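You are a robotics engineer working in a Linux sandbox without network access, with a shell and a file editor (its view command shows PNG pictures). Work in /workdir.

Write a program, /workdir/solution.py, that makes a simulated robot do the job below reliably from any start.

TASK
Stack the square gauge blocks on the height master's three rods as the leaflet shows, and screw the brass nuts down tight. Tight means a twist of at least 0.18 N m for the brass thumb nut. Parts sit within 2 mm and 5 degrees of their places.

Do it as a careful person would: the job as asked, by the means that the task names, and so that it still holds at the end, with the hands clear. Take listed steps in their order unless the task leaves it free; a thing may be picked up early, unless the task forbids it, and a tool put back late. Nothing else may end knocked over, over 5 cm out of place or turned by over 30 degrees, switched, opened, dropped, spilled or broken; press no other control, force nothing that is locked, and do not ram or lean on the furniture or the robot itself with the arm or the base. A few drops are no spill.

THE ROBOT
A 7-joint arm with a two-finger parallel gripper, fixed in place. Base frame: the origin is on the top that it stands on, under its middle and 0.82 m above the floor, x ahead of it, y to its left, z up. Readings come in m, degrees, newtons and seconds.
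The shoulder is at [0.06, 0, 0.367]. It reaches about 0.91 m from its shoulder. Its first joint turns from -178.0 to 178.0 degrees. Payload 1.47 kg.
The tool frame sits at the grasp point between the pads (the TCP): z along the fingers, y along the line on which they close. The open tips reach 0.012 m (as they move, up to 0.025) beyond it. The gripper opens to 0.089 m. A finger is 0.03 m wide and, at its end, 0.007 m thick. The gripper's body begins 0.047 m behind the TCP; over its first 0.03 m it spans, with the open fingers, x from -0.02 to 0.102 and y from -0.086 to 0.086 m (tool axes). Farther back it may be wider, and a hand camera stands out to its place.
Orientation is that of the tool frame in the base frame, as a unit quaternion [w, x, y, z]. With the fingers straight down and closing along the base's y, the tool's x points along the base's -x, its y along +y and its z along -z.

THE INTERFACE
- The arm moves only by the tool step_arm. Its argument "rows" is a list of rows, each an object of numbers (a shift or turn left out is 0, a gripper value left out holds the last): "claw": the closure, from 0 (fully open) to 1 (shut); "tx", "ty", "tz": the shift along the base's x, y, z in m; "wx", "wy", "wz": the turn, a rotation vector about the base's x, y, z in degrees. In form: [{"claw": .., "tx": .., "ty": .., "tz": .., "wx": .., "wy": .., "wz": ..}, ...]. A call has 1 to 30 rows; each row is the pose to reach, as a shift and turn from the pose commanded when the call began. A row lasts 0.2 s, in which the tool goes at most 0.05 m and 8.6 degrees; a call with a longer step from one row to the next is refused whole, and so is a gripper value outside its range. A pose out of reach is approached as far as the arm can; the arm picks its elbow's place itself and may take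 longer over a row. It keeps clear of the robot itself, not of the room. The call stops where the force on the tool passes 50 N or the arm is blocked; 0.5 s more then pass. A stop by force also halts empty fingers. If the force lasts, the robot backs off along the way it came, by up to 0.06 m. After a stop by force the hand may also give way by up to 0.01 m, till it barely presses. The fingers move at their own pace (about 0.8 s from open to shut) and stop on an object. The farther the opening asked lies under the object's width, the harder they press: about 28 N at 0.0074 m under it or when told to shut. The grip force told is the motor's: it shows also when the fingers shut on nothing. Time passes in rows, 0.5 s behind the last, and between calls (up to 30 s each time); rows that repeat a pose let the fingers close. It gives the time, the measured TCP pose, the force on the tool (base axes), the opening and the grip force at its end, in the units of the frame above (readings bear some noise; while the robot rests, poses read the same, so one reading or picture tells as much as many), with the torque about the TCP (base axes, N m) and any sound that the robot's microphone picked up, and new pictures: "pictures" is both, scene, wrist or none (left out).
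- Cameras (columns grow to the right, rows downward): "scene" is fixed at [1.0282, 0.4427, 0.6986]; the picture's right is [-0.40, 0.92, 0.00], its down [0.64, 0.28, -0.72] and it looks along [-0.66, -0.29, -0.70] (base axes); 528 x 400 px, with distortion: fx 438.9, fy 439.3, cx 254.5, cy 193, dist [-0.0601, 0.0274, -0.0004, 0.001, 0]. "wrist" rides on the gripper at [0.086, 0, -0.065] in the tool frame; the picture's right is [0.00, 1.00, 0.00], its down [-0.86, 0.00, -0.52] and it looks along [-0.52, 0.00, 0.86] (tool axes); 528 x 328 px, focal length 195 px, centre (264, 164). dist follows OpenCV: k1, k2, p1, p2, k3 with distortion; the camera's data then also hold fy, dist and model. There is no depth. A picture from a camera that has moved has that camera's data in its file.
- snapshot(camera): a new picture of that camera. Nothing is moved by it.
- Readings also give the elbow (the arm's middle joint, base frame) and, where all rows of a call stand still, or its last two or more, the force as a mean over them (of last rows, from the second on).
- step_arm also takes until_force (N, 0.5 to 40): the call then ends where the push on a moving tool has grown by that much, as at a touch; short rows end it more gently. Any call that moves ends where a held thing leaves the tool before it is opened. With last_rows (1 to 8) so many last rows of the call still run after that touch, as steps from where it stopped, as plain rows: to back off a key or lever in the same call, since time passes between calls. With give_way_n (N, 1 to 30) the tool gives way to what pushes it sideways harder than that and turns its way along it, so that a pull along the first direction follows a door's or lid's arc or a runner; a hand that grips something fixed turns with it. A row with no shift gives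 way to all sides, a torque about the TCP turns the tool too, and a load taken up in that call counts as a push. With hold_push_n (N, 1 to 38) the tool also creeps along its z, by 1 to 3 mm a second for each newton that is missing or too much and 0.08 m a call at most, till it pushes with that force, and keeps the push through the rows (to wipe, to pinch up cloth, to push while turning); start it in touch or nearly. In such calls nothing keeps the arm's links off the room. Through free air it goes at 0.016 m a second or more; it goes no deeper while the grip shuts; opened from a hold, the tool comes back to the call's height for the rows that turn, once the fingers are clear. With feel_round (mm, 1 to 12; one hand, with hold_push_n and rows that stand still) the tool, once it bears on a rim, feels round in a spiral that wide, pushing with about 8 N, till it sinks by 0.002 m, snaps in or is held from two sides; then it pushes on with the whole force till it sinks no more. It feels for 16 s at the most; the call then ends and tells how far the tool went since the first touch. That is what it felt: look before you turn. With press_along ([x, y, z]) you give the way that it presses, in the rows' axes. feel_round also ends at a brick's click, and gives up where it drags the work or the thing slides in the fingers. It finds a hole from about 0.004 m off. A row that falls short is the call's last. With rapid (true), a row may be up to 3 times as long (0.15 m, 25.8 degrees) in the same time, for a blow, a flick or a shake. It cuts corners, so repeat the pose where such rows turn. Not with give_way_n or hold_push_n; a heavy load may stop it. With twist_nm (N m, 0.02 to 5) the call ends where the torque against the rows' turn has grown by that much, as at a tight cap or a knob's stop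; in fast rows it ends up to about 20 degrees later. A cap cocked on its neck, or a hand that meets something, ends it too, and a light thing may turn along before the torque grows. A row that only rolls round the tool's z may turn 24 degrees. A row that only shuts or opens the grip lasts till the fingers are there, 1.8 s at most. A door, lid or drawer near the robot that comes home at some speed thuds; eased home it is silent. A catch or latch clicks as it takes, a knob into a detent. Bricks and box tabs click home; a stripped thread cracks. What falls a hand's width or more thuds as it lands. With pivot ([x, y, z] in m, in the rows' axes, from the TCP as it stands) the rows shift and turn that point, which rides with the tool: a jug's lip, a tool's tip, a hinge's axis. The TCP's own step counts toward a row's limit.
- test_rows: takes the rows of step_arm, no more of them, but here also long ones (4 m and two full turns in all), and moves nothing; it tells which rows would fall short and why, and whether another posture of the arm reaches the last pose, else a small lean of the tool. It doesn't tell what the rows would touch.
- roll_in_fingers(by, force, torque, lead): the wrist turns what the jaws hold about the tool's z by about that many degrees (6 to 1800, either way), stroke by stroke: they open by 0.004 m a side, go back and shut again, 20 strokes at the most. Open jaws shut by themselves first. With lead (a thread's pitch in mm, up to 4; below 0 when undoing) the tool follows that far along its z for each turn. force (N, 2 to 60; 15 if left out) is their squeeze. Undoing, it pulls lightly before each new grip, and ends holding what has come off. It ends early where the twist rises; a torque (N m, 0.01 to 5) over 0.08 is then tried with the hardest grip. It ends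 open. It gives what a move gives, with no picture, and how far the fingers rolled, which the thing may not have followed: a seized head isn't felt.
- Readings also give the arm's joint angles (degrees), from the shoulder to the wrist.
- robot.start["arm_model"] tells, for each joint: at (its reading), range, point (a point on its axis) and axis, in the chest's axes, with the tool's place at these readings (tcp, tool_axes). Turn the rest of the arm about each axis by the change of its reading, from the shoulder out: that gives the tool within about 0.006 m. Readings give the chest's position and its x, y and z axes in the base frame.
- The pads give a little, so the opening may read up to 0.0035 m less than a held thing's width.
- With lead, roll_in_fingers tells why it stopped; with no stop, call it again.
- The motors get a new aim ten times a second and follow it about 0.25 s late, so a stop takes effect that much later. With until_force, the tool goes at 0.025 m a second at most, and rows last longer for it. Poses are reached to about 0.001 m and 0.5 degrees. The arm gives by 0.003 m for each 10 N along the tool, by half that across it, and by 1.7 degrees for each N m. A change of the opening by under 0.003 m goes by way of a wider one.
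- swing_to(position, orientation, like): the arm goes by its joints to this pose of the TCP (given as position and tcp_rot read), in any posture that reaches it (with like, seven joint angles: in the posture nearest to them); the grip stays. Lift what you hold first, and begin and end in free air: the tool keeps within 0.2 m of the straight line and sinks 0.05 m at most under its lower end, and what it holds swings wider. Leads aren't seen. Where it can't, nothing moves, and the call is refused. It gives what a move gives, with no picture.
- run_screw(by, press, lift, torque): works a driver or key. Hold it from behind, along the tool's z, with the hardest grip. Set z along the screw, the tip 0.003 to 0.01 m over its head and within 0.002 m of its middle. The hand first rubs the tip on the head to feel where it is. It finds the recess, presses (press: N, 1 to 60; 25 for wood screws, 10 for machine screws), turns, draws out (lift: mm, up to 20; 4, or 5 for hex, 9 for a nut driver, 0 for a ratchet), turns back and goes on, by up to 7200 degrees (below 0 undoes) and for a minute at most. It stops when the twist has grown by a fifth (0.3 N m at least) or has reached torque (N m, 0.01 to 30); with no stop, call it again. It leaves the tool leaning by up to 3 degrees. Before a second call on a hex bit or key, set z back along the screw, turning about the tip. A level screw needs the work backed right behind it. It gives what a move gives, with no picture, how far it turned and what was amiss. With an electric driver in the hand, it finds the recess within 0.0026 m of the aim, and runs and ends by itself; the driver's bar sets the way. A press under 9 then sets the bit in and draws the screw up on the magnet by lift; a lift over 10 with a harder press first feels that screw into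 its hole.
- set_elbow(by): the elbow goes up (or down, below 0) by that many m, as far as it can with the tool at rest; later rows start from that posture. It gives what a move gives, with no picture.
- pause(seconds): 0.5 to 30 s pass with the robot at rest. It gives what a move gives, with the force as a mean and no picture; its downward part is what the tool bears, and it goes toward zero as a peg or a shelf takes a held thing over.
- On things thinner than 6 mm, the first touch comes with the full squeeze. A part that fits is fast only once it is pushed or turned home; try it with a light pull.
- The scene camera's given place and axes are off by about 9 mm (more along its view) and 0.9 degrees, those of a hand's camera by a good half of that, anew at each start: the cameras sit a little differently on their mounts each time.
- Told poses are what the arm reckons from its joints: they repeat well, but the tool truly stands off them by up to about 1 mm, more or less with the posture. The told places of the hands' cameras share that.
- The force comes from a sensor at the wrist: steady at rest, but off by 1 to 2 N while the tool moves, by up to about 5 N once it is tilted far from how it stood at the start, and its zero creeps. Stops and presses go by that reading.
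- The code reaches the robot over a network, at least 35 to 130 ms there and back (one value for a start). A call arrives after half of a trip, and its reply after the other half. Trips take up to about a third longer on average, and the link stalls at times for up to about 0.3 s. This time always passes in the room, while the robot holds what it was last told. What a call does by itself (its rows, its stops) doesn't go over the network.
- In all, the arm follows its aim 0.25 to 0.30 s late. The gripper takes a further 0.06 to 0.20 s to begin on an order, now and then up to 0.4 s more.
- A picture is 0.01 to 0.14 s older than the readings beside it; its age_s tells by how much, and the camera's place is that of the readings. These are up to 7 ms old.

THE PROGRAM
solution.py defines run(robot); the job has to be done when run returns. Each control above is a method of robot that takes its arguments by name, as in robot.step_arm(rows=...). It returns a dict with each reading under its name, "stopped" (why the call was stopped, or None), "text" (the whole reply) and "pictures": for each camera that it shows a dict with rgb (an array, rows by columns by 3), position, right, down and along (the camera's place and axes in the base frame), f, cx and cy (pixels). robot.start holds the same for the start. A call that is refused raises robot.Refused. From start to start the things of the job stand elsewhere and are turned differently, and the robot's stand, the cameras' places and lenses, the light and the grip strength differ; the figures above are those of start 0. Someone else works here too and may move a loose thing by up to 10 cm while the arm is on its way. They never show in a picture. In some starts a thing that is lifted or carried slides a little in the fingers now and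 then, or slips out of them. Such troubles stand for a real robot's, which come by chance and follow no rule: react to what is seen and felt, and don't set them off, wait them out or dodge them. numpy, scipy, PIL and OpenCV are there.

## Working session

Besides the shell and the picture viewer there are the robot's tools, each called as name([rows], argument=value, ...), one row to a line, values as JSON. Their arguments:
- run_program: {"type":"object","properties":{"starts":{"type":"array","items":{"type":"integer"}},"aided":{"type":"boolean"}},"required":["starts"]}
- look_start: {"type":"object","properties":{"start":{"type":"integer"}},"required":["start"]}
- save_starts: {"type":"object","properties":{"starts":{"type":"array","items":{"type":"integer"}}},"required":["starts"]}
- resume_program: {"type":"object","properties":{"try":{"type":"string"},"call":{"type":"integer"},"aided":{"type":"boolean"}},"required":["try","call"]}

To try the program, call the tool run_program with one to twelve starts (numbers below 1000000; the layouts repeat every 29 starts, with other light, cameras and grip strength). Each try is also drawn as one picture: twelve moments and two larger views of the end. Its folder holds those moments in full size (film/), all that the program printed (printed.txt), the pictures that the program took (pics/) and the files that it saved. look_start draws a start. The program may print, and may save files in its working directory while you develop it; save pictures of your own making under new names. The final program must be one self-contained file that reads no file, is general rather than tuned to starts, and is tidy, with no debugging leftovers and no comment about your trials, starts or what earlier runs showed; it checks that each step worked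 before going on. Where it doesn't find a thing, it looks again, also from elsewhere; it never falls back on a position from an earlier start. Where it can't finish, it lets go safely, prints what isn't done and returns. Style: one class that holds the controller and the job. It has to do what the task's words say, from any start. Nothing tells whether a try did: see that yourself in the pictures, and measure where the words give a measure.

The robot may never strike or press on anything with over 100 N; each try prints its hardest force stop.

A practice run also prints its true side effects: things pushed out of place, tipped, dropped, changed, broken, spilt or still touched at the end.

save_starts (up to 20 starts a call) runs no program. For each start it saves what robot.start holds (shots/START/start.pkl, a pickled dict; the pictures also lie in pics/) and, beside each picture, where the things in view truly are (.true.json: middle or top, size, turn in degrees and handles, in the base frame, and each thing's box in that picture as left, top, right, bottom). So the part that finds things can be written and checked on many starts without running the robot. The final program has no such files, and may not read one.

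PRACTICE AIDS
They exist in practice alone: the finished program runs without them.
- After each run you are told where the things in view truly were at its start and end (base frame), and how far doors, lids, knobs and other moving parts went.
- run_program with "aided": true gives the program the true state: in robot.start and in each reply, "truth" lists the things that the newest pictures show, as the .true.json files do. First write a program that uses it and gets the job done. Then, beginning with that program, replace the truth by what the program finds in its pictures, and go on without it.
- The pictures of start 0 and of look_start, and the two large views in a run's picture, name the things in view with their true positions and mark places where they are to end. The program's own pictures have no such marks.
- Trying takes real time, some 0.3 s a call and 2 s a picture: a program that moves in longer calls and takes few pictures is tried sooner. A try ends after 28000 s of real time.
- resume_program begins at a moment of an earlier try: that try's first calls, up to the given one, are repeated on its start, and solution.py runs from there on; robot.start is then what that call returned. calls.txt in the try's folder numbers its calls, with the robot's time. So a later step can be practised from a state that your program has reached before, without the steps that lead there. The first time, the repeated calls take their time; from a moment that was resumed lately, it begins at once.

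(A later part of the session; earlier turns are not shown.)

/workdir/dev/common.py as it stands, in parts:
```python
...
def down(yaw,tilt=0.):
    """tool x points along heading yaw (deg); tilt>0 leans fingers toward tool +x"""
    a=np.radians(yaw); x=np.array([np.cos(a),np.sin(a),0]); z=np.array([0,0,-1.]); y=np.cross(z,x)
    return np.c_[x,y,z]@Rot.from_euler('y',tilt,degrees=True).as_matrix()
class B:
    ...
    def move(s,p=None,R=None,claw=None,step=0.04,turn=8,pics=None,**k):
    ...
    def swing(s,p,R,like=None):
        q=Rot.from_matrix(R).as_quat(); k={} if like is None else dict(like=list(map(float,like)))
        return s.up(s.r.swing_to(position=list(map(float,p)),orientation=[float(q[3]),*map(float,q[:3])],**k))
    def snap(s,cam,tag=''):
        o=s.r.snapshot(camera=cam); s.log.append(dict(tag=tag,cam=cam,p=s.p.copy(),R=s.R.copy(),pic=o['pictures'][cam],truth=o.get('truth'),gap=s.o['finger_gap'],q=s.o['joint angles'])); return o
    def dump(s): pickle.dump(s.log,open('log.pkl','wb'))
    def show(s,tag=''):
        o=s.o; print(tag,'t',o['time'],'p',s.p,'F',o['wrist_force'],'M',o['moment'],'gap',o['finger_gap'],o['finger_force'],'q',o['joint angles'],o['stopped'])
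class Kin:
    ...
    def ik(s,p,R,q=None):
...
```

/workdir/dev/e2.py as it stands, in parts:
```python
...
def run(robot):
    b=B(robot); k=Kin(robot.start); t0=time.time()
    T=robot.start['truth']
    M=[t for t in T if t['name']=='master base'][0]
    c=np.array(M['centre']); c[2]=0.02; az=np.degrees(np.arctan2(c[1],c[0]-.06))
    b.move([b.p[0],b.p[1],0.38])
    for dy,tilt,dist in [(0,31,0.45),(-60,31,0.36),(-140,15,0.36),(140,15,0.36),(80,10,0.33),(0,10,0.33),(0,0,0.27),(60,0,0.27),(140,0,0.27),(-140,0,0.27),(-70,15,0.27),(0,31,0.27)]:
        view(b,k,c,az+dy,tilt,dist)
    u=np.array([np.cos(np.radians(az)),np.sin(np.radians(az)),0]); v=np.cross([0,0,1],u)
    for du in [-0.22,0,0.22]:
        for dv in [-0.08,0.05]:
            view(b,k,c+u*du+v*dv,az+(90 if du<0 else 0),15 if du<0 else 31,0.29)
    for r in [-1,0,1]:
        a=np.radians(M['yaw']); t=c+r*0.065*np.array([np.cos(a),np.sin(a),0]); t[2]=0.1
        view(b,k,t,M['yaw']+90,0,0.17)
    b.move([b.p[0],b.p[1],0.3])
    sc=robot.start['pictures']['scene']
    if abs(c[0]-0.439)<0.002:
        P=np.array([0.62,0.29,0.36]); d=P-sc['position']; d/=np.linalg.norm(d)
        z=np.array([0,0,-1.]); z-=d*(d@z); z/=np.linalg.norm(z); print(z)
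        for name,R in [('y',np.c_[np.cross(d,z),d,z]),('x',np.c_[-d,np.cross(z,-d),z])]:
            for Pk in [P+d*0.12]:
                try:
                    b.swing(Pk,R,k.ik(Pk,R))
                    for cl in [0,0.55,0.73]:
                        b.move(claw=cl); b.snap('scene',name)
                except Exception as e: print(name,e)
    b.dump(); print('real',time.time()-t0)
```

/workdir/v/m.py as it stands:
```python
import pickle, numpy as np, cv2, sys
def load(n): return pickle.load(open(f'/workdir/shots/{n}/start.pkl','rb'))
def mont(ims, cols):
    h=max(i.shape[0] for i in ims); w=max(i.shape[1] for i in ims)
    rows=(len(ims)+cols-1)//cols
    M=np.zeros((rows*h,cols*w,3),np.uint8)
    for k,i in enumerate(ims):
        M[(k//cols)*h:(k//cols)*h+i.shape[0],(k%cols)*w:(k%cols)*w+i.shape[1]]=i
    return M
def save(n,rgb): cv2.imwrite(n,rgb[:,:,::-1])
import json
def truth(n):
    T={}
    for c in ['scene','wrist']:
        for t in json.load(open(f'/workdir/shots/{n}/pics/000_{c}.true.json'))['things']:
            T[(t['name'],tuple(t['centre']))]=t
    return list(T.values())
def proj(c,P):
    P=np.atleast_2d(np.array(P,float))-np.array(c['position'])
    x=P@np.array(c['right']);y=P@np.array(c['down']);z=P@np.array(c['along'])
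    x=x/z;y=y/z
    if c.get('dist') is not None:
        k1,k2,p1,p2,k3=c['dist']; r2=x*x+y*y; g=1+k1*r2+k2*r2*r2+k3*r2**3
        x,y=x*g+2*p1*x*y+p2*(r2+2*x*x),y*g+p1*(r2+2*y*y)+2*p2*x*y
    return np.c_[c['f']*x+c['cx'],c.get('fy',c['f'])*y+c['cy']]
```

View /workdir/v/a.png

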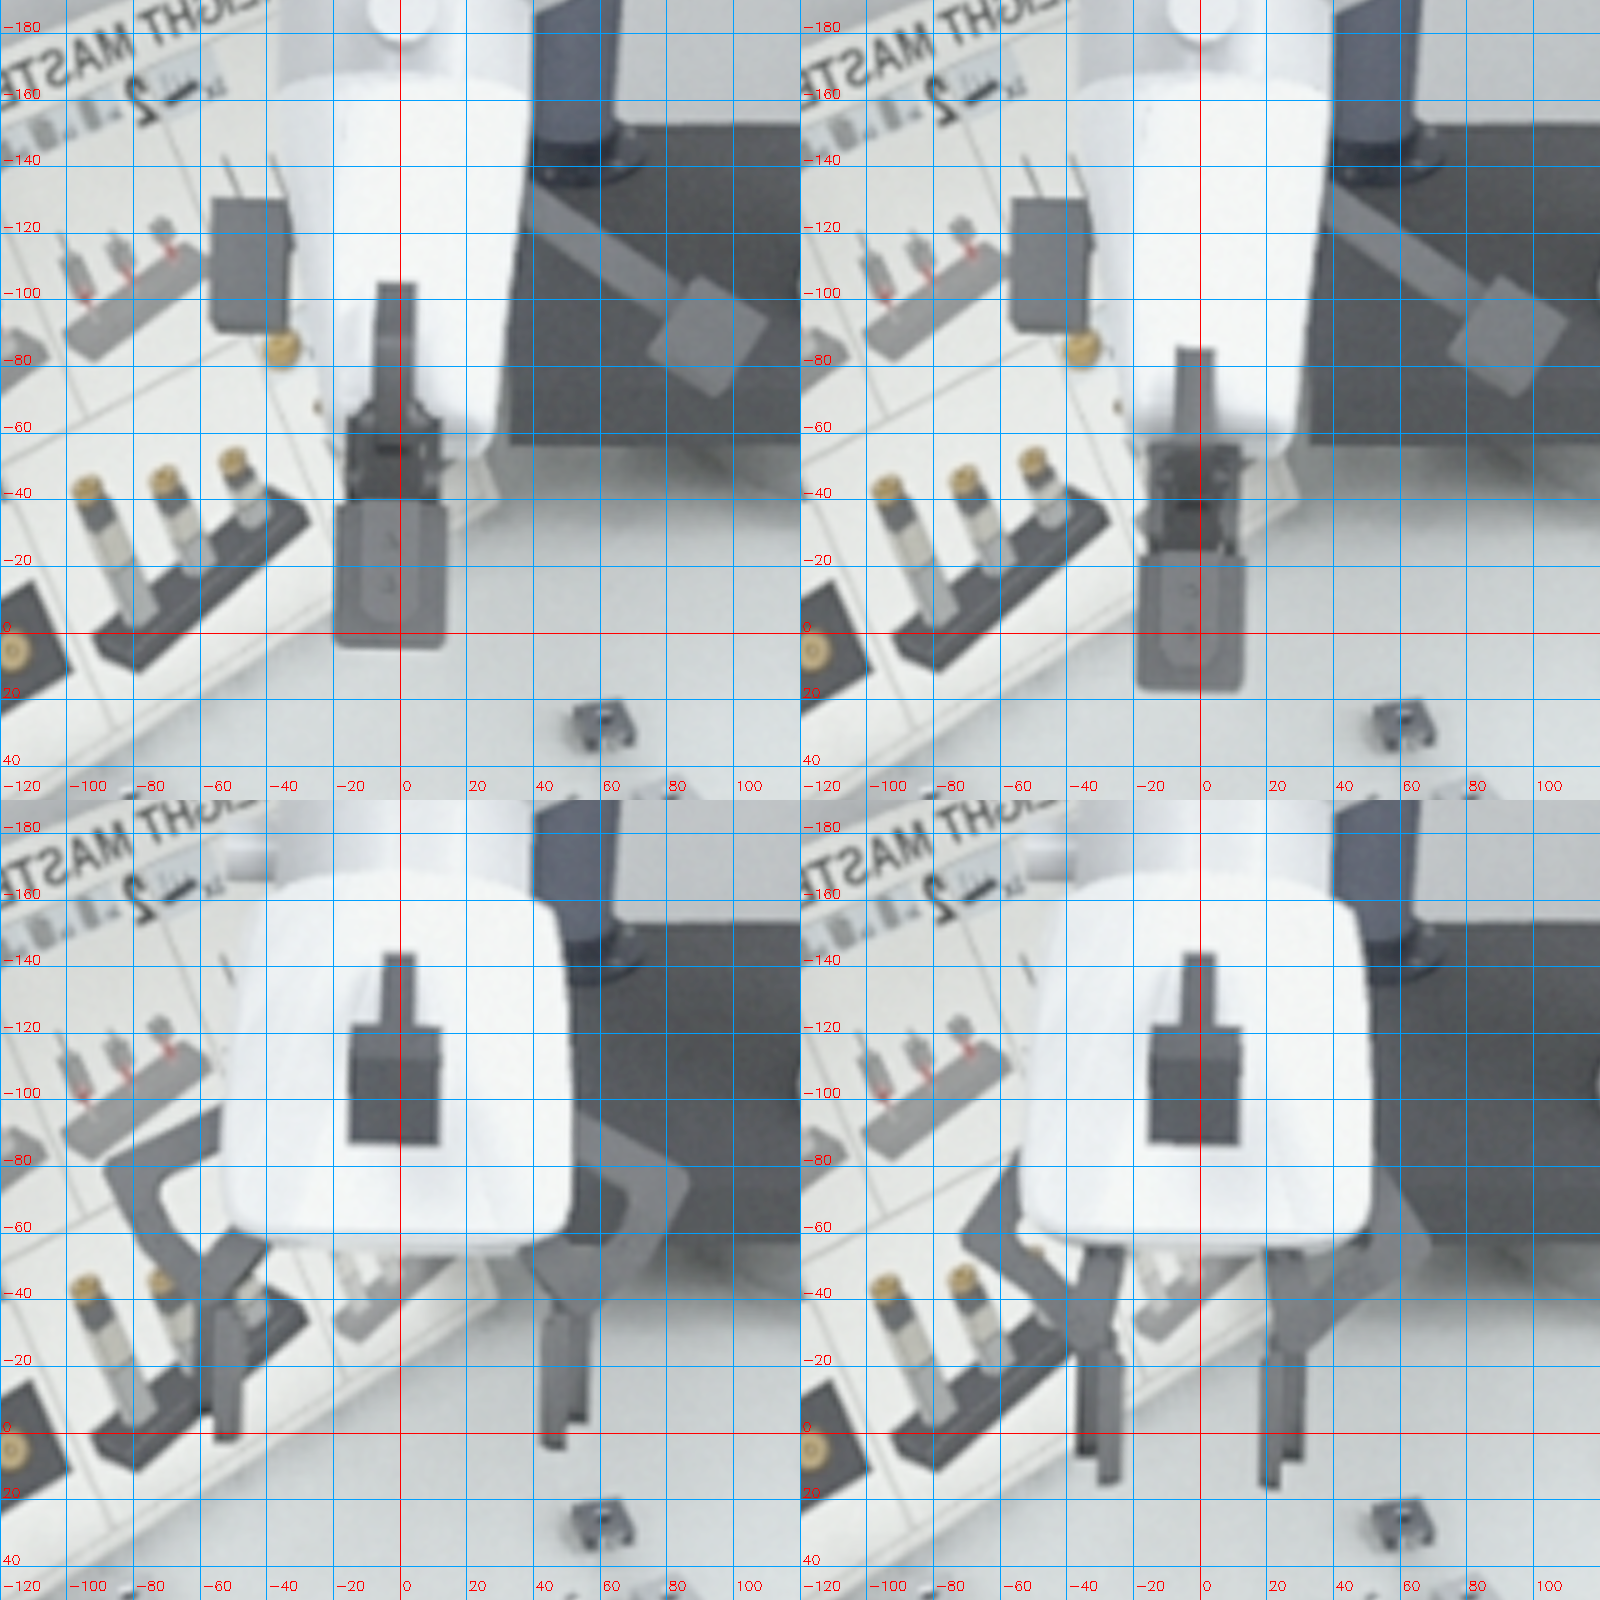

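```bash
cd /workdir/v; cat > cal.py <<'E'
from m import *
from scipy.spatial.transform import Rotation as Rot
from scipy.optimize import least_squares
from scipy.ndimage import map_coordinates
np.set_printoptions(precision=3,suppress=True,linewidth=200)
def cam(l,d):
    c=l['pic']; A=np.c_[c['right'],c['down'],c['along']]
    return np.array(c['position'])+A@d[:3], A@Rot.from_rotvec(d[3:6]).as_matrix()
def pr(l,d,P):
    o,A=cam(l,d); Q=(P-o)@A; f=195.1*(1+(d[6] if len(d)>6 else 0))
    return Q[...,:2]/Q[...,2:]*f+[263.5,163.5]
def rz(a): return np.array([[np.cos(a),-np.sin(a),0],[np.sin(a),np.cos(a),0],[0,0,1]])
def edges(o,b,bottom):
    # local pts (unit coordinates) and tangents
    ol=rz(b[2]).T@(o-[b[0],b[1],0]); P=[];T=[];N=[]
    for ax,s in [(0,1),(0,-1),(1,1),(1,-1)]:
        half=[.105,.036]; t=np.linspace(-.9,.9,14 if ax==0 else 36)
        p=np.zeros((len(t),3)); p[:,ax]=s; p[:,1-ax]=t
        vis=ol[ax]*s>half[ax]
        if vis and not bottom: continue
        p[:,2]=0 if vis else 1
        tt=np.zeros_like(p); tt[:,1-ax]=1; nn=np.zeros_like(p); nn[:,ax]=s
        P.append(p);T.append(tt);N.append(nn)
    return np.vstack(P),np.vstack(T),np.vstack(N)
def W(b,P): return (P*[b[4],b[5],b[3]])@rz(b[2]).T+[b[0],b[1],0]
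def run(L,b0,bottom=False,free=None):
    x=np.r_[b0,np.zeros(8)]
    for rng in [12,6,3,2,2]:
        obs=[]
        for l in L:
            b,d=x[:6],x[6:13]
            P,T,N=edges(cam(l,d)[0],b,bottom)
            uv=pr(l,d,W(b,P)); t=pr(l,d,W(b,P+T*.01))-uv; n=t[:,::-1]*[1,-1]; n/=np.linalg.norm(n,axis=1)[:,None]
            n*=np.sign(((pr(l,d,W(b,P+N*.01))-uv)*n).sum(1))[:,None]
            s=np.arange(-rng-1,rng+1.01,.25); S=uv[:,None]+s[None,:,None]*n[:,None]
            g=cv2.GaussianBlur(l['pic']['rgb'].astype(np.float32).mean(2),(0,0),.7)
            v=map_coordinates(g,[S[...,1],S[...,0]],order=3,cval=np.nan,prefilter=False)
            G=np.nan_to_num(v[:,4:]-v[:,:-4]); ss=s[2:-2]; i=G.argmax(1); ok=(i>0)&(i<len(ss)-1)&(G.max(1)>12)
            i=np.clip(i,1,len(ss)-2); r=np.arange(len(i)); a,c,e=G[r,i-1],G[r,i],G[r,i+1]
            off=ss[i]+.25*.5*(a-e)/(a-2*c+e-1e-9)
            obs.append((l,P[ok],(uv+n*off[:,None])[ok],n[ok]))
        def res(y,split=False):
            z=x.copy(); z[free]=y
            r=[((pr(l,z[6:13],W(z[:6],P))-uv)*n).sum(1)+z[13] for l,P,uv,n in obs]
            return r if split else np.concatenate(r)
        sol=least_squares(res,x[free],loss='cauchy',f_scale=max(.25,rng/8),x_scale=np.r_[.001,.001,.01,.001,.001,.001,.001,.001,.001,.005,.005,.005,.005,.3][free]); x[free]=sol.x
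    print('base',x[:2]*1000,np.degrees(x[2]),'H,L,W',x[3:6]*1000,'t',x[6:9]*1000,'r',np.degrees(x[9:12]),'f',x[12],'bias',x[13])
    print('   ',np.array([np.median(np.abs(r)) for r in res(sol.x,True)]))
    return x
if __name__=='__main__':
  out={}
  for n in [3,4,5,28]:
    L=[l for l in pickle.load(open(f'../runs/006_start{n}/log.pkl','rb')) if l['cam']=='wrist']
    M=[t for t in truth(n) if t['name']=='master base'][0]; print(n,M['centre'],M['yaw'])
    b0=np.r_[M['centre'][:2],np.radians(M['yaw']),.018,.105,.036]
    run(L,b0,False,list(range(14)))
    run(L,b0,True,list(range(14)))
    out[n]=run(L,b0,False,[0,1,2,3,6,7,8,9,10,11,13])
    run(L[:6],b0,False,[0,1,2,6,7,8,9,10,11,13])
  pickle.dump(out,open('cal.pkl','wb'))
E
python3 cal.py
```

```text
3 [0.439, 0.261, 0.07] 52.0
base [438.945 261.783] 52.41328276035221 H,L,W [ 22.352 105.118  36.056] t [ 3.496  3.125 11.222] r [-0.095 -0.065 -0.925] f -0.0031470864043191254 bias -0.09124626739795182
    [0.1   0.113 0.056 0.091 0.128 0.19  0.096 0.1   0.067 0.212 0.116 0.078 0.133 0.082 0.076 0.074 0.095 0.145 0.16  0.061 0.076]
base [438.997 261.802] 52.42668641504259 H,L,W [ 21.655 104.813  35.94 ] t [2.781 1.607 8.858] r [-0.304  0.062 -0.91 ] f 0.012397262837291123 bias -0.25058115893001975
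    [0.105 0.126 0.102 0.066 0.077 0.192 0.47  0.114 0.104 0.196 0.201 0.196 0.091 0.214 0.273 0.171 0.149 0.279 0.257 0.101 0.085]
base [438.947 261.779] 52.40824707574335 H,L,W [ 22.259 105.     36.   ] t [ 3.395  2.904 10.668] r [-0.13  -0.047 -0.917] f 0.0 bias -0.07738857548343604
    [0.119 0.114 0.065 0.088 0.112 0.188 0.108 0.096 0.066 0.214 0.124 0.079 0.132 0.067 0.107 0.08  0.09  0.135 0.176 0.075 0.075]
base [438.924 261.902] 51.55529413899217 H,L,W [ 18. 105.  36.] t [ 2.703 -0.338 14.225] r [-0.495  0.062 -0.041] f 0.0 bias 0.03950409176739141
    [0.077 0.378 0.079 0.114 0.13  0.131]
4 [0.425, 0.255, 0.07] 43.0
base [424.282 255.141] 42.626686024773974 H,L,W [ 21.392 103.766  34.908] t [ 2.565 -4.787  5.292] r [-0.139  0.002  0.017] f -0.0182215149691932 bias 0.6120940318869705
    [0.098 0.091 0.155 0.11  0.117 0.085 0.138 0.207 0.079 0.154 0.165 0.066 0.123 0.219 0.085 0.126 0.123 0.058 0.072 0.102 0.15 ]
base [420.942 258.746] 42.61420622530324 H,L,W [ 21.267 103.268  39.623] t [ 1.832 -6.874  1.341] r [-0.471  0.099  0.045] f 0.0021227905901267954 bias 0.39267743039816044
    [0.239 0.159 0.333 0.266 0.169 0.098 0.131 0.219 0.258 0.666 0.365 0.128 0.132 0.236 0.38  0.185 0.592 0.117 0.199 0.212 0.197]
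base [424.282 255.146] 42.62917014245792 H,L,W [ 21.647 105.     36.   ] t [ 2.499 -4.864 -0.154] r [-0.154  0.012  0.021] f 0.0 bias -0.14809962394649984
    [0.215 0.151 0.118 0.132 0.102 0.118 0.142 0.243 0.091 0.129 0.165 0.095 0.123 0.164 0.089 0.13  0.139 0.065 0.171 0.125 0.169]
base [416.248 252.711] 44.0191459989378 H,L,W [ 18. 105.  36.] t [ 2.155 -6.699 18.463] r [-0.406  0.069 -1.422] f 0.0 bias 1.4069476990748133
    [0.148 0.158 0.205 0.115 0.138 0.169]
5 [0.388, 0.183, 0.07] 52.0
base [387.506 183.644] 52.2872629783597 H,L,W [ 21.825 105.275  36.333] t [0.814 1.025 4.631] r [-0.194 -0.298 -0.257] f -0.000303188394283656 bias -0.25636319347837205
    [0.062 0.138 0.079 0.128 0.093 0.131 0.067 0.133 0.091 0.14  0.107 0.047 0.07  0.102 0.131 0.285 0.171 0.092 0.196]
base [387.454 183.642] 52.31958724405933 H,L,W [ 21.757 104.787  35.957] t [ 0.833 -0.234  1.474] r [-0.375 -0.278 -0.27 ] f 0.014956540356219973 bias -0.29411524812637563
    [0.139 0.124 0.134 0.081 0.114 0.183 0.24  0.205 0.11  0.098 0.152 0.129 0.186 0.331 0.234 0.171 0.153 0.106 0.215]
base [387.49 183.65] 52.29293315618023 H,L,W [ 21.829 105.     36.   ] t [0.768 0.803 4.592] r [-0.231 -0.288 -0.265] f 0.0 bias -0.08472105119489244
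    [0.064 0.127 0.082 0.119 0.084 0.125 0.087 0.136 0.118 0.121 0.109 0.049 0.073 0.132 0.086 0.307 0.148 0.086 0.209]
base [382.638 184.269] 64.81061933163414 H,L,W [ 18. 105.  36.] t [-39.323  -0.63   16.506] r [ -0.571   5.903 -11.803] f 0.0 bias -0.9419013324145222
    [0.29  0.89  0.662 1.516 0.107 0.076]
28 [0.306, -0.494, 0.07] -49.0
base [ 306.812 -494.558] -49.179447465305955 H,L,W [ 23.467 105.366  36.408] t [-1.555  1.039 -6.582] r [-0.404  0.021 -0.193] f -0.003078755329357656 bias -0.3808406704253028
    [0.13  0.098 0.163 0.067 0.12  0.065 0.098 0.102 0.15  0.091 0.1   0.187 0.086 0.11  0.067 0.266 0.088 0.085 0.085 0.164 0.215]
base [ 311.252 -490.759] -49.19244785747612 H,L,W [ 23.688 105.094  42.376] t [ -2.75   -0.556 -12.611] r [-0.642  0.183 -0.158] f 0.024239854445802837 bias -0.827493820177988
    [0.146 0.112 0.185 0.233 0.192 0.062 0.085 0.144 0.3   0.897 0.401 0.158 0.118 0.284 0.289 0.201 0.336 0.087 0.16  0.214 0.212]
base [ 306.824 -494.579] -49.19023781068515 H,L,W [ 23.27 105.    36.  ] t [-1.699  0.486 -7.155] r [-0.488  0.045 -0.185] f 0.0 bias -0.16882212366785374
    [0.12  0.122 0.188 0.059 0.111 0.062 0.076 0.078 0.141 0.07  0.09  0.247 0.077 0.108 0.067 0.306 0.094 0.044 0.095 0.186 0.218]
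base [ 315.093 -487.7  ] -48.96407495147936 H,L,W [ 18. 105.  36.] t [-10.367  -0.848   8.444] r [-0.508  1.348 -0.468] f 0.0 bias -1.6641080578509881
    [0.233 0.217 0.327 0.155 0.41  0.383]
```

```bash
cd /workdir/v; cat > rods.py <<'E'
from cal import *
X=pickle.load(open('cal.pkl','rb'))
ims=[]
for n in [3,5]:
    L=[l for l in pickle.load(open(f'../runs/006_start{n}/log.pkl','rb')) if l['cam']=='wrist']; x=X[n]
    for l in [L[-2],L[7]]:
      o=cam(l,x[6:13])[0]
      for k in [-1,0,1]:
        c=rz(x[2])@[k*.065,0,0]+[x[0],x[1],0]
        d=c-o; d[2]=0; d/=np.linalg.norm(d); e=np.array([-d[1],d[0],0])
        u,v=np.meshgrid(np.arange(-.018,.018,.00013),np.arange(.15,.01,-.00018))
        P=c+u[...,None]*e+v[...,None]*[0,0,1]
        uv=pr(l,x[6:13],P).astype(np.float32)
        im=cv2.remap(l['pic']['rgb'],uv[...,0],uv[...,1],cv2.INTER_CUBIC)
        for a in [-.003,.003]:
            xx=int((a+.018)/.00013); im[::6,xx]=(255,0,0)
        for z in [.022,.08,.105,.14]:
            im[int((.15-z)/.00018),::4]=(0,255,0)
        ims.append(im)
save('a.png',mont(ims,6))
E
python3 rods.py
```

```text
(no output)
```

View /workdir/v/a.png

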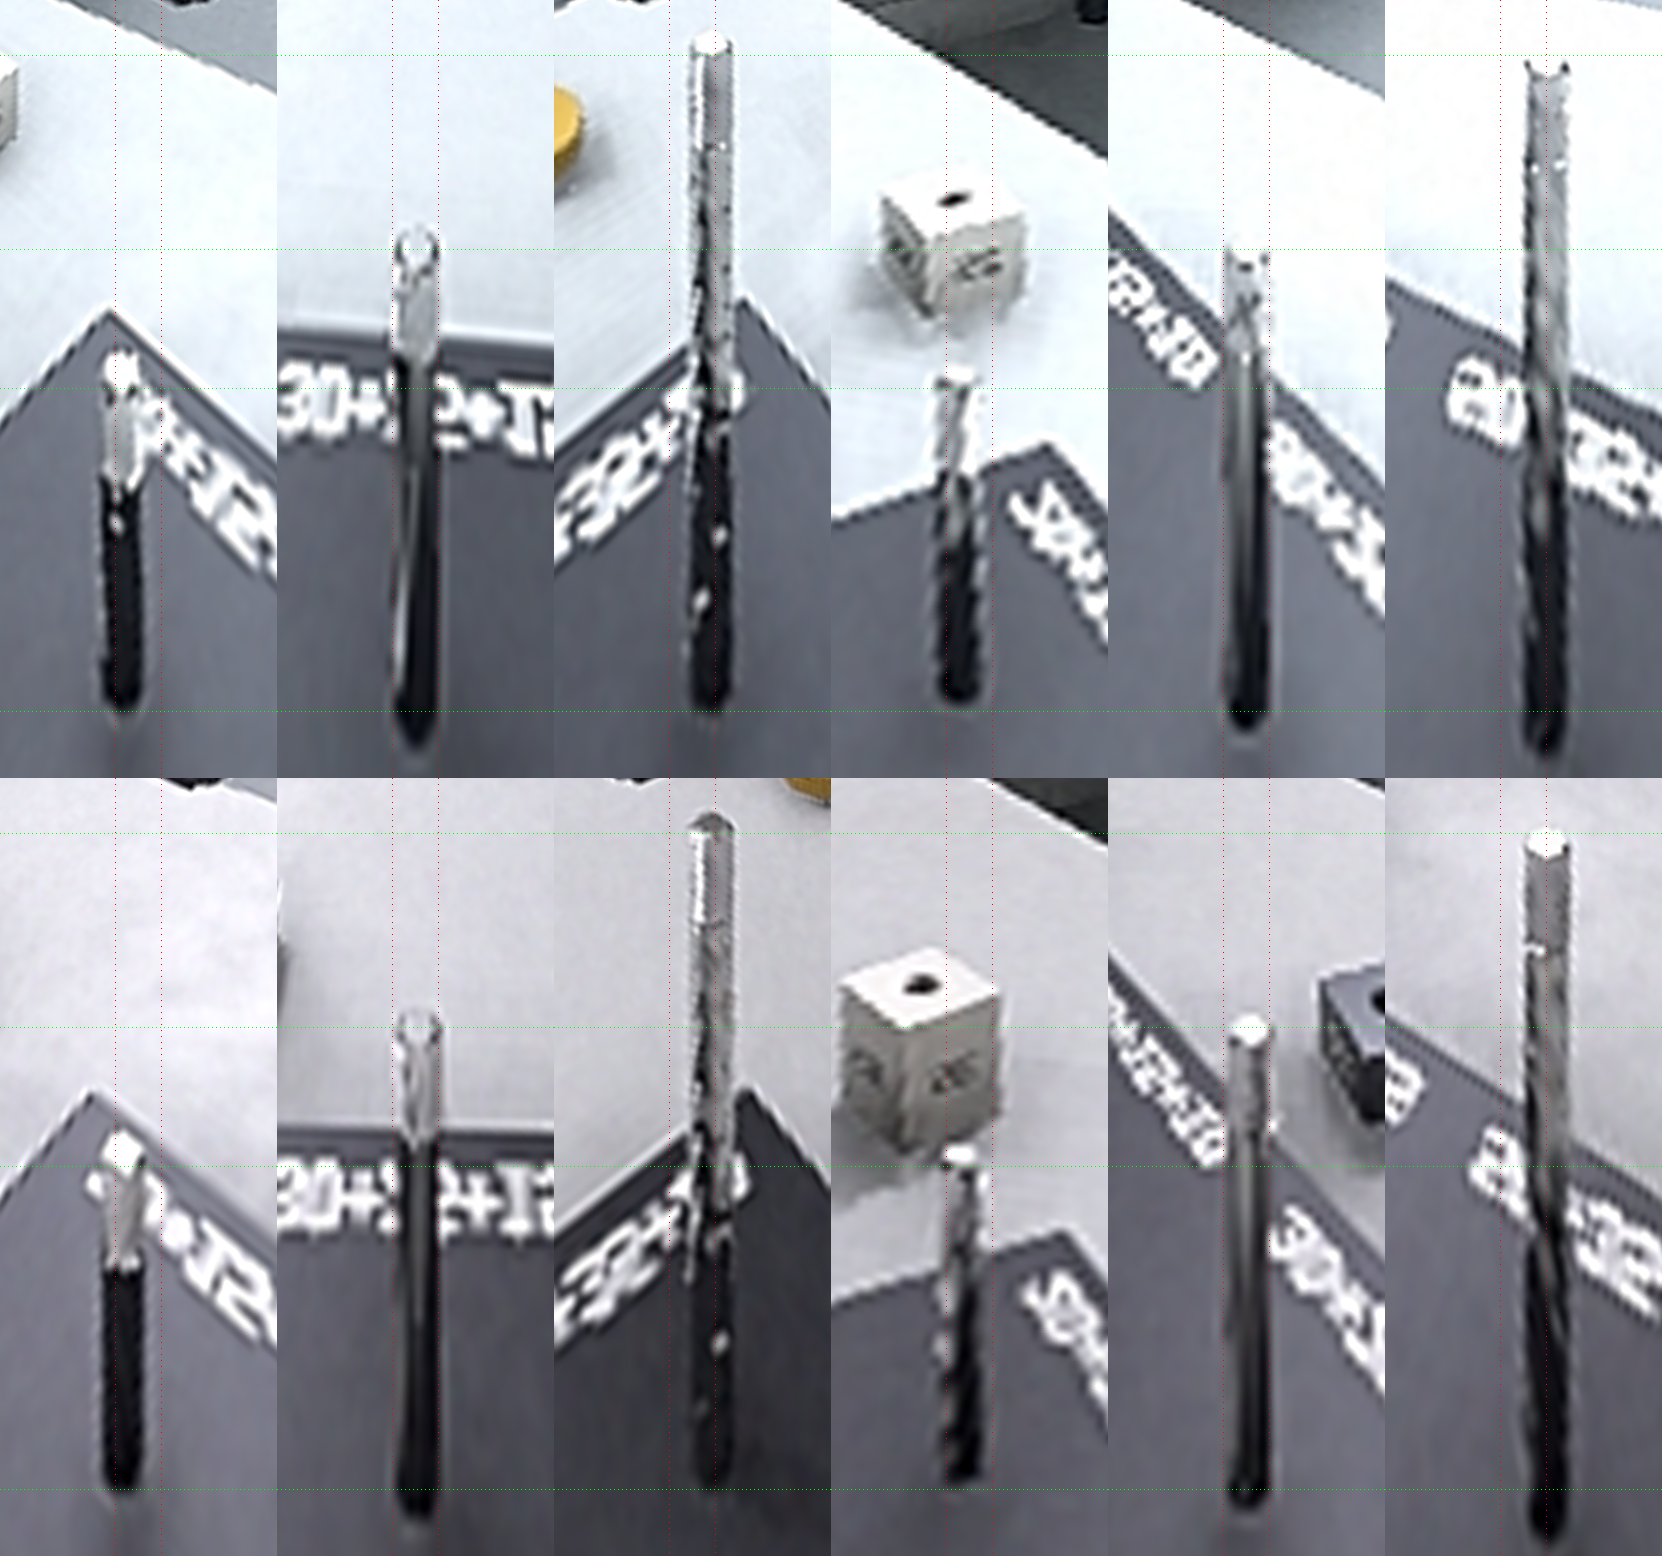

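```bash
cd /workdir/dev; cat > e3.py <<'E'
def cl(g): return float(1-g/0.0888)
def run(robot):
    b=B(robot); k=Kin(robot.start); t0=time.time()
    T=robot.start['truth']
    bc=np.array([0.43895,0.26178,0]); by=52.41; u=np.array([np.cos(np.radians(by)),np.sin(np.radians(by)),0]); v=np.cross([0,0,1],u)
    rod=bc-0.068*u
    def tr(name,h):
        o=b.snap('wrist',name); o2=b.snap('scene',name)
        print('   truth',[(t['centre'],t['yaw'],t['tilt']) for t in o2['truth'] if (name in t['name'] and abs(t['size'][2]-h)<.001) or 'master' in t['name']])
    def pick(name,h,yaw,tip,i=0):
        t=[t for t in T if name in t['name'] and abs(t['size'][2]-h)<.001][i]
        yaw=t['yaw']+90*round((yaw-t['yaw'])/90) if name!='nut' else yaw
        c=np.array(t['centre']); R=down(yaw); c[2]=0.2
        b.swing(c,R,k.ik(c,R)); c[2]=0.1; b.move(c,R,claw=cl(0.044)); b.snap('wrist','pre'); c[2]=tip+0.025+0.01; b.move(c,R); c[2]=tip+0.025; b.move(c,R,until_force=5); b.show('down')
        b.move(claw=1); b.show('grip'); b.snap('wrist','grip'); b.move(b.p+[0,0,0.1]); b.show('lift'); tr(name,h)
        c[2]=0.2; b.move(c)
        R=down(by+180); c=rod+[0,0,0.2]; b.swing(c,R,k.ik(c,R)); b.show('swung'); return R
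    R=pick('steel',0.02,142,0.008)
    z0=0.08+0.033
    for off in [0,0,0],0.001*u,0.002*u,0.003*u,-0.002*u,0.002*v,-0.002*v,0.003*v:
        p=rod+off+[0,0,z0+0.004]; b.move(p,R); b.move(p,R)
        o=b.move(p-[0,0,0.012],until_force=5); print('off',np.array(off)@u,np.array(off)@v,'dz',b.p[2]-z0,'dxy',(b.p-rod)@u,(b.p-rod)@v,'F',np.array(o['wrist_force'])@np.c_[u,v,[0,0,1]],o['moment'])
        b.move([*b.p[:2],z0+0.006])
    tr('steel',0.02)
    def place(R,tip,top,name,h):
        z0=0.08+tip+0.025
        p=rod+[0,0,z0+0.004]; b.move(p,R); b.move(p,R); b.snap('wrist','over')
        o=b.move(p-[0,0,0.012],until_force=5); b.show('in'); 
        o=b.move([*b.p[:2],top+tip+0.025-0.003],until_force=5); b.show('seat'); print(o['text']); print('expected',top+tip+0.025)
        if name=='nut': return
        b.move(claw=cl(0.034)); b.show('open'); b.move([*b.p[:2],0.2]); tr(name,h)
    place(R,0.008,0.022,'steel',0.02)
    R=pick('ceramic',0.015,-87,0.004); place(R,0.004,0.042,'ceramic',0.015)
    R=pick('carbide',0.010,-13,0.002); place(R,0.002,0.057,'carbide',0.01)
    R=pick('nut',0.014,-40,0.003,2)
    R=down(by+90); c=rod+[0,0,0.2]; b.swing(c,R,k.ik(c,R))
    place(R,0.003,0.067,'nut',0.014); tr('nut',0.014)
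    b.dump(); print('real',time.time()-t0)
E
cat common.py e3.py > ../solution.py
```

```text
(no output)
```

run_program(starts=[3], aided=true)

```text
start 3: the program ran to its end; ended at 118 s after 117 calls; force stops 0; side effects: hm base is still touched; picture: runs/007_start3/film.png
truly, at the start (base frame, m): master base middle [0.439, 0.261, 0.07], turned 52.0 degrees; square steel block middle [0.335, 0.156, 0.01], turned 155.0 degrees; square ceramic block middle [0.503, 0.449, 0.008], turned 3.0 degrees; square carbide block middle [0.271, 0.177, 0.005], turned -13.0 degrees; square steel block middle [0.341, 0.39, 0.015], turned -101.0 degrees; square ceramic block middle [0.372, 0.083, 0.013], turned -37.0 degrees; square carbide block middle [0.616, 0.408, 0.008], turned 52.0 degrees; square steel block middle [0.568, 0.372, 0.025], turned -68.0 degrees; square ceramic block middle [0.376, 0.434, 0.018], turned 28.0 degrees; square carbide block middle [0.587, 0.49, 0.01], turned 34.0 degrees; brass thumb nut middle [0.225, 0.042, 0.007], turned -163.0 degrees; brass thumb nut middle [0.656, 0.481, 0.007], turned -22.0 degrees; brass thumb nut middle [0.582, 0.269, 0.007], turned -62.0 degrees; leaflet middle [0.178, 0.431, 0.133], turned 45.0 degrees
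truly, at the end (base frame, m): master base middle [0.439, 0.261, 0.07], turned 52.0 degrees; square steel block middle [0.398, 0.207, 0.033], turned -128.0 degrees; square ceramic block middle [0.397, 0.207, 0.051], turned -33.0 degrees; square carbide block middle [0.397, 0.207, 0.063], turned -128.0 degrees; square steel block middle [0.341, 0.39, 0.015], turned -101.0 degrees; square ceramic block middle [0.372, 0.083, 0.013], turned -37.0 degrees; square carbide block middle [0.616, 0.408, 0.008], turned 52.0 degrees; square steel block middle [0.568, 0.372, 0.025], turned -68.0 degrees; square ceramic block middle [0.376, 0.434, 0.018], turned 28.0 degrees; square carbide block middle [0.587, 0.49, 0.01], turned 34.0 degrees; brass thumb nut middle [0.225, 0.042, 0.007], turned -163.0 degrees; brass thumb nut middle [0.656, 0.481, 0.007], turned -22.0 degrees; brass thumb nut middle [0.547, 0.263, 0.007], turned -81.0 degrees; leaflet middle [0.178, 0.431, 0.133], turned 45.0 degrees
39, 0.261, 0.07], 52.0, 0), ([0.397, 0.207, 0.063], -128.0, 0)]
down t 101.0 p [0.5824 0.2687 0.0272] F [-0.1, -0.2, -0.4] M [0.02, -0.03, 0.0] gap 0.0437 0.0 q [27.3, 49.8, -0.1, 96.5, 0.0, 33.9, 67.5] None
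grip t 102.5 p [0.5821 0.2689 0.0275] F [0.7, 0.3, 0.6] M [-0.05, 0.03, 0.0] gap 0.0257 28.1 q [27.4, 49.6, -0.1, 97.0, -0.2, 33.3, 67.3] None
lift t 103.9 p [0.5822 0.2682 0.1275] F [0.4, 0.3, -1.0] M [-0.05, 0.06, 0.0] gap 0.0257 27.3 q [27.6, 37.0, -0.4, 99.5, 0.0, 43.3, 67.1] None
   truth [([0.439, 0.261, 0.07], 52.0, 0), ([0.225, 0.042, 0.007], -163.0, 0), ([0.656, 0.481, 0.007], -22.0, 0), ([0.582, 0.269, 0.107], -62.0, 1)]
swung t 107.4 p [0.4385 0.2259 0.2064] F [0.2, -0.4, -0.8] M [0.06, 0.05, 0.01] gap 0.0 20.9 q [32.4, 4.9, -1.6, 132.9, 0.2, 42.2, 139.3] the held thing left the tool; the commanded pose is now the measured one
STOPPED stopped in row 1: the force on the tool changed by as much as was asked; the commanded pose now lies on the row's line, as far along as the tool got
in t 116.6 p [0.397  0.2081 0.1046] F [0.0, -0.1, 0.0] M [0.01, -0.01, 0.0] gap 0.0 21.2 q [31.2, 13.6, 0.5, 144.4, -0.4, 22.1, -110.4] stopped in row 1: the force on the tool changed by as much as was asked; the commanded pose now lies on the row's line, as far along as the tool got
STOPPED stopped in row 1: the force on the tool changed by as much as was asked; the commanded pose now lies on the row's line, as far along as the tool got
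seat t 117.6 p [0.3971 0.2082 0.1046] F [-0.1, 0.3, 0.8] M [-0.05, 0.0, 0.0] gap 0.0 20.8 q [31.1, 13.6, 0.5, 144.4, -0.4, 22.1, -110.4] stopped in row 1: the force on the tool changed by as much as was asked; the commanded pose now lies on the row's line, as far along as the tool got
time: 117.6
position: [0.3971, 0.2082, 0.1046]
tcp_rot: [0.0, 0.322, 0.947, 0.0]
wrist_force: [-0.1, 0.3, 0.8]
moment: [-0.05, 0.0, 0.0]
finger_gap: 0.0
finger_force: 20.8
joint angles: [31.1, 13.6, 0.5, 144.4, -0.4, 22.1, -110.4]
elbow: [0.162, 0.0619, 0.64]
joints allow a turn about the tool's z of: [330.0, -110.0]
chest position: [-0.0001, 0.0001, 0.3671]
chest axes: [[1.0, 0.0, 0.0], [0.0, 1.0, 0.0], [0.0, 0.0, 1.0]]
stopped in row 1: the force on the tool changed by as much as was asked; the commanded pose now lies on the row's line, as far along as the tool got
expected 0.095
   truth [([0.439, 0.261, 0.07], 52.0, 0), ([0.225, 0.042, 0.007], -163.0, 0), ([0.656, 0.481, 0.007], -22.0, 0), ([0.547, 0.263, 0.007], -81.0, 0)]
real 194.7087013721466
```

```bash
cd /workdir/runs; cat $(ls -d */ | tail -1)printed.txt | cut -c1-260
```

```text
down t 5.8 p [0.3351 0.1556 0.0328] F [0.0, 0.1, 0.1] M [-0.02, 0.0, 0.0] gap 0.0439 0.0 q [27.3, 21.5, 1.1, 157.5, -3.5, 1.0, -123.3] None
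grip t 7.2 p [0.3351 0.1556 0.033 ] F [0.2, -0.2, -0.2] M [0.01, 0.05, 0.01] gap 0.024 27.5 q [27.2, 21.5, 1.1, 157.5, -3.5, 1.0, -123.3] None
lift t 8.6 p [0.3355 0.1561 0.1329] F [0.1, 0.7, -1.3] M [-0.11, 0.01, 0.0] gap 0.024 27.4 q [22.8, -3.9, 7.0, 160.4, 2.0, 23.4, -127.2] None
   truth [([0.439, 0.261, 0.07], 52.0, 0), ([0.335, 0.156, 0.11], 155.0, 0)]
swung t 16.2 p [0.398  0.2077 0.1999] F [0.2, 0.1, -0.6] M [-0.01, 0.03, 0.0] gap 0.024 27.4 q [23.3, -1.9, 8.2, 142.3, 0.8, 39.6, 158.4] None
off 0.0 0.0 dz -0.008199999999999999 dxy -0.000582810924973419 0.00027008448557708475 F [ 0.7075 -0.5912 -0.3   ] [0.0, 0.06, 0.0]
off 0.001 2.7633974952814073e-20 dz -0.007500000000000007 dxy 0.00045358794632617625 0.0005631329108738875 F [-0.561  0.073 -1.3  ] [-0.04, -0.05, 0.01]
STOPPED stopped in row 1: the force on the tool changed by as much as was asked; the commanded pose now lies on the row's line, as far along as the tool got
off 0.002 5.526794990562815e-20 dz -0.002700000000000008 dxy 0.0009661162833624917 -0.0004305041978004862 F [-1.7929  1.0175 -1.2   ] [-0.05, 0.08, 0.0]
STOPPED stopped in row 1: the force on the tool changed by as much as was asked; the commanded pose now lies on the row's line, as far along as the tool got
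off 0.003 1.6096597183417974e-19 dz -0.0016000000000000042 dxy 0.0020754708537531765 0.00042350542577131894 F [-1.786  -1.1225  1.    ] [-0.11, 0.07, 0.0]
off -0.002 -5.526794990562815e-20 dz -0.007300000000000001 dxy -0.0003815699380066698 0.00017260594863351012 F [2.969  0.8974 0.3   ] [0.01, -0.02, -0.01]
off -8.644814732669355e-20 0.002 dz -0.007300000000000001 dxy -7.089540240327046e-05 0.0009165692091024865 F [ 1.952  -2.5357 -0.1   ] [-0.05, -0.01, 0.0]
STOPPED stopped in row 1: the force on the tool changed by as much as was asked; the commanded pose now lies on the row's line, as far along as the tool got
off 8.644814732669355e-20 -0.002 dz -0.00180000000000001 dxy -7.028258793706973e-05 -0.0007235526230973329 F [0.0296 2.4206 0.2   ] [-0.04, 0.08, 0.0]
STOPPED stopped in row 1: the force on the tool changed by as much as was asked; the commanded pose now lies on the row's line, as far along as the tool got
off -1.5218067857613955e-19 0.003 dz -0.0003999999999999976 dxy -0.00011426997949467596 0.0027761709530417966 F [ 0.7502 -0.8106 -0.1   ] [-0.01, 0.03, 0.0]
   truth [([0.439, 0.261, 0.07], 52.0, 0), ([0.395, 0.208, 0.096], -128.0, 0)]
in t 49.1 p [0.3976 0.2081 0.1045] F [0.1, 0.6, -0.8] M [-0.09, 0.01, 0.0] gap 0.024 28.0 q [25.5, 13.6, 5.7, 144.5, -4.7, 21.8, 163.1] None
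STOPPED stopped in row 2: the force on the tool changed by as much as was asked; the commanded pose now lies on the row's line, as far along as the tool got
seat t 52.0 p [0.3977 0.2084 0.0557] F [-0.1, 0.0, 0.1] M [0.03, 0.02, 0.0] gap 0.024 28.1 q [31.1, 23.0, 0.4, 143.2, -2.3, 13.6, 161.4] stopped in row 2: the force on the tool changed by as much as was asked; the commanded pose now lies on the row's line, as 
time: 52.0
position: [0.3977, 0.2084, 0.0557]
tcp_rot: [0.002, -0.441, 0.898, -0.003]
wrist_force: [-0.1, 0.0, 0.1]
moment: [0.03, 0.02, 0.0]
finger_gap: 0.024
finger_force: 28.1
joint angles: [31.1, 23.0, 0.4, 143.2, -2.3, 13.6, 161.4]
elbow: [0.199, 0.084, 0.616]
joints allow a turn about the tool's z of: [60.0, -360.0]
chest position: [-0.0001, 0.0001, 0.3671]
chest axes: [[1.0, 0.0, 0.0], [0.0, 1.0, 0.0], [0.0, 0.0, 1.0]]
stopped in row 2: the force on the tool changed by as much as was asked; the commanded pose now lies on the row's line, as far along as the tool got
expected 0.055
open t 53.8 p [0.3977 0.2084 0.0556] F [-0.1, 0.1, -0.4] M [-0.01, -0.01, 0.0] gap 0.0336 0.0 q [31.0, 23.0, 0.4, 143.2, -2.3, 13.6, 161.4] None
   truth [([0.439, 0.261, 0.07], 52.0, 0), ([0.398, 0.207, 0.033], -128.0, 0)]
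down t 61.0 p [0.5035 0.449  0.0291] F [-0.1, 0.1, 0.5] M [-0.01, -0.01, 0.0] gap 0.0437 0.0 q [46.0, 56.3, -0.9, 83.1, 1.1, 40.4, 131.6] None
grip t 62.5 p [0.5032 0.4488 0.0286] F [0.6, 0.5, 0.5] M [-0.09, 0.05, 0.0] gap 0.024 28.0 q [45.9, 56.4, -0.8, 83.0, 1.2, 40.6, 131.4] None
lift t 64.0 p [0.5036 0.4485 0.1296] F [-0.1, 0.0, -0.3] M [0.0, -0.01, 0.0] gap 0.024 28.1 q [46.3, 44.7, -1.4, 85.5, 1.5, 49.8, 131.2] None
   truth [([0.439, 0.261, 0.07], 52.0, 0), ([0.504, 0.449, 0.108], 3.0, 0)]
swung t 67.3 p [0.3978 0.2076 0.1995] F [-0.1, 0.2, -0.3] M [-0.03, -0.02, 0.0] gap 0.024 28.1 q [33.4, -1.8, -1.9, 142.3, 0.0, 39.6, 159.3] None
STOPPED stopped in row 1: the force on the tool changed by as much as was asked; the commanded pose now lies on the row's line, as far along as the tool got
in t 70.7 p [0.3971 0.2075 0.1068] F [-0.4, -0.4, 0.2] M [0.0, 0.02, 0.0] gap 0.024 28.0 q [33.3, 13.1, -1.6, 144.4, 0.6, 22.5, 159.0] stopped in row 1: the force on the tool changed by as much as was asked; the commanded pose now lies on the row's line, as fa
STOPPED stopped in row 1: the force on the tool changed by as much as was asked; the commanded pose now lies on the row's line, as far along as the tool got
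seat t 71.7 p [0.3971 0.2075 0.1068] F [-0.3, -0.2, 0.9] M [-0.01, 0.06, 0.01] gap 0.024 28.0 q [33.3, 13.1, -1.6, 144.5, 0.6, 22.5, 159.0] stopped in row 1: the force on the tool changed by as much as was asked; the commanded pose now lies on the row's line, 
time: 71.7
position: [0.3971, 0.2075, 0.1068]
tcp_rot: [0.0, -0.44, 0.898, -0.001]
wrist_force: [-0.3, -0.2, 0.9]
moment: [-0.01, 0.06, 0.01]
finger_gap: 0.024
finger_force: 28.0
joint angles: [33.3, 13.1, -1.6, 144.5, 0.6, 22.5, 159.0]
elbow: [0.1591, 0.0629, 0.6409]
joints allow a turn about the tool's z of: [60.0, -360.0]
chest position: [-0.0001, 0.0001, 0.3671]
chest axes: [[1.0, 0.0, 0.0], [0.0, 1.0, 0.0], [0.0, 0.0, 1.0]]
stopped in row 1: the force on the tool changed by as much as was asked; the commanded pose now lies on the row's line, as far along as the tool got
expected 0.07100000000000001
open t 72.9 p [0.398  0.2083 0.1066] F [0.2, 0.3, 0.0] M [-0.05, 0.03, -0.01] gap 0.0336 0.2 q [33.4, 13.3, -1.6, 144.2, 0.7, 22.6, 159.1] None
   truth [([0.439, 0.261, 0.07], 52.0, 0), ([0.397, 0.207, 0.051], -33.0, 0)]
down t 80.7 p [0.2716 0.177  0.0274] F [0.2, -0.1, 0.2] M [0.02, 0.03, 0.0] gap 0.0437 0.2 q [40.3, 20.9, -0.5, 164.4, -1.0, -5.5, 53.8] None
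grip t 81.9 p [0.2706 0.1768 0.0273] F [0.2, 0.1, 0.3] M [0.01, -0.02, 0.01] gap 0.024 27.4 q [40.4, 20.9, -0.6, 164.6, -0.9, -5.7, 53.9] None
lift t 83.2 p [0.2704 0.1762 0.1265] F [0.4, 0.2, -1.2] M [-0.04, 0.06, -0.01] gap 0.024 27.7 q [39.8, -9.8, 0.2, 168.7, -0.2, 21.0, 53.2] None
   truth [([0.439, 0.261, 0.07], 52.0, 0), ([0.271, 0.176, 0.104], -13.0, 0)]
swung t 87.3 p [0.3977 0.2081 0.2003] F [-0.3, -0.1, -0.6] M [0.02, -0.04, 0.0] gap 0.024 27.8 q [28.7, -1.9, 3.0, 142.3, -0.1, 39.6, 159.6] None
in t 90.7 p [0.3973 0.2078 0.0989] F [-0.2, 0.1, -0.8] M [-0.03, -0.02, 0.0] gap 0.024 27.9 q [28.6, 14.7, 2.7, 144.0, -1.1, 21.5, 160.0] None
STOPPED stopped in row 1: the force on the tool changed by as much as was asked; the commanded pose now lies on the row's line, as far along as the tool got
seat t 92.3 p [0.3975 0.2077 0.0853] F [-0.5, -0.1, 0.6] M [-0.01, -0.04, 0.0] gap 0.024 28.0 q [28.9, 17.3, 2.4, 143.8, -1.3, 19.2, 160.1] stopped in row 1: the force on the tool changed by as much as was asked; the commanded pose now lies on the row's line, 
time: 92.3
position: [0.3975, 0.2077, 0.0853]
tcp_rot: [-0.002, -0.44, 0.898, 0.003]
wrist_force: [-0.5, -0.1, 0.6]
moment: [-0.01, -0.04, 0.0]
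finger_gap: 0.024
finger_force: 28.0
joint angles: [28.9, 17.3, 2.4, 143.8, -1.3, 19.2, 160.1]
elbow: [0.179, 0.0679, 0.6309]
joints allow a turn about the tool's z of: [60.0, -360.0]
chest position: [-0.0001, 0.0001, 0.3671]
chest axes: [[1.0, 0.0, 0.0], [0.0, 1.0, 0.0], [0.0, 0.0, 1.0]]
stopped in row 1: the force on the tool changed by as much as was asked; the commanded pose now lies on the row's line, as far along as the tool got
expected 0.084
open t 93.5 p [0.3975 0.2077 0.0853] F [-0.2, 0.3, 0.1] M [-0.04, -0.03, 0.0] gap 0.0336 0.0 q [28.9, 17.3, 2.4, 143.8, -1.3, 19.2, 160.1] None
   truth [([0.439, 0.261, 0.07], 52.0, 0), ([0.397, 0.207, 0.063], -128.0, 0)]
down t 101.0 p [0.5824 0.2687 0.0272] F [-0.1, -0.2, -0.4] M [0.02, -0.03, 0.0] gap 0.0437 0.0 q [27.3, 49.8, -0.1, 96.5, 0.0, 33.9, 67.5] None
grip t 102.5 p [0.5821 0.2689 0.0275] F [0.7, 0.3, 0.6] M [-0.05, 0.03, 0.0] gap 0.0257 28.1 q [27.4, 49.6, -0.1, 97.0, -0.2, 33.3, 67.3] None
lift t 103.9 p [0.5822 0.2682 0.1275] F [0.4, 0.3, -1.0] M [-0.05, 0.06, 0.0] gap 0.0257 27.3 q [27.6, 37.0, -0.4, 99.5, 0.0, 43.3, 67.1] None
   truth [([0.439, 0.261, 0.07], 52.0, 0), ([0.225, 0.042, 0.007], -163.0, 0), ([0.656, 0.481, 0.007], -22.0, 0), ([0.582, 0.269, 0.107], -62.0, 1)]
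swung t 107.4 p [0.4385 0.2259 0.2064] F [0.2, -0.4, -0.8] M [0.06, 0.05, 0.01] gap 0.0 20.9 q [32.4, 4.9, -1.6, 132.9, 0.2, 42.2, 139.3] the held thing left the tool; the commanded pose is now the measured one
STOPPED stopped in row 1: the force on the tool changed by as much as was asked; the commanded pose now lies on the row's line, as far along as the tool got
in t 116.6 p [0.397  0.2081 0.1046] F [0.0, -0.1, 0.0] M [0.01, -0.01, 0.0] gap 0.0 21.2 q [31.2, 13.6, 0.5, 144.4, -0.4, 22.1, -110.4] stopped in row 1: the force on the tool changed by as much as was asked; the commanded pose now lies on the row's line, as f
STOPPED stopped in row 1: the force on the tool changed by as much as was asked; the commanded pose now lies on the row's line, as far along as the tool got
seat t 117.6 p [0.3971 0.2082 0.1046] F [-0.1, 0.3, 0.8] M [-0.05, 0.0, 0.0] gap 0.0 20.8 q [31.1, 13.6, 0.5, 144.4, -0.4, 22.1, -110.4] stopped in row 1: the force on the tool changed by as much as was asked; the commanded pose now lies on the row's line, as 
time: 117.6
position: [0.3971, 0.2082, 0.1046]
tcp_rot: [0.0, 0.322, 0.947, 0.0]
wrist_force: [-0.1, 0.3, 0.8]
moment: [-0.05, 0.0, 0.0]
finger_gap: 0.0
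finger_force: 20.8
joint angles: [31.1, 13.6, 0.5, 144.4, -0.4, 22.1, -110.4]
elbow: [0.162, 0.0619, 0.64]
joints allow a turn about the tool's z of: [330.0, -110.0]
chest position: [-0.0001, 0.0001, 0.3671]
chest axes: [[1.0, 0.0, 0.0], [0.0, 1.0, 0.0], [0.0, 0.0, 1.0]]
stopped in row 1: the force on the tool changed by as much as was asked; the commanded pose now lies on the row's line, as far along as the tool got
expected 0.095
   truth [([0.439, 0.261, 0.07], 52.0, 0), ([0.225, 0.042, 0.007], -163.0, 0), ([0.656, 0.481, 0.007], -22.0, 0), ([0.547, 0.263, 0.007], -81.0, 0)]
real 194.7087013721466
```

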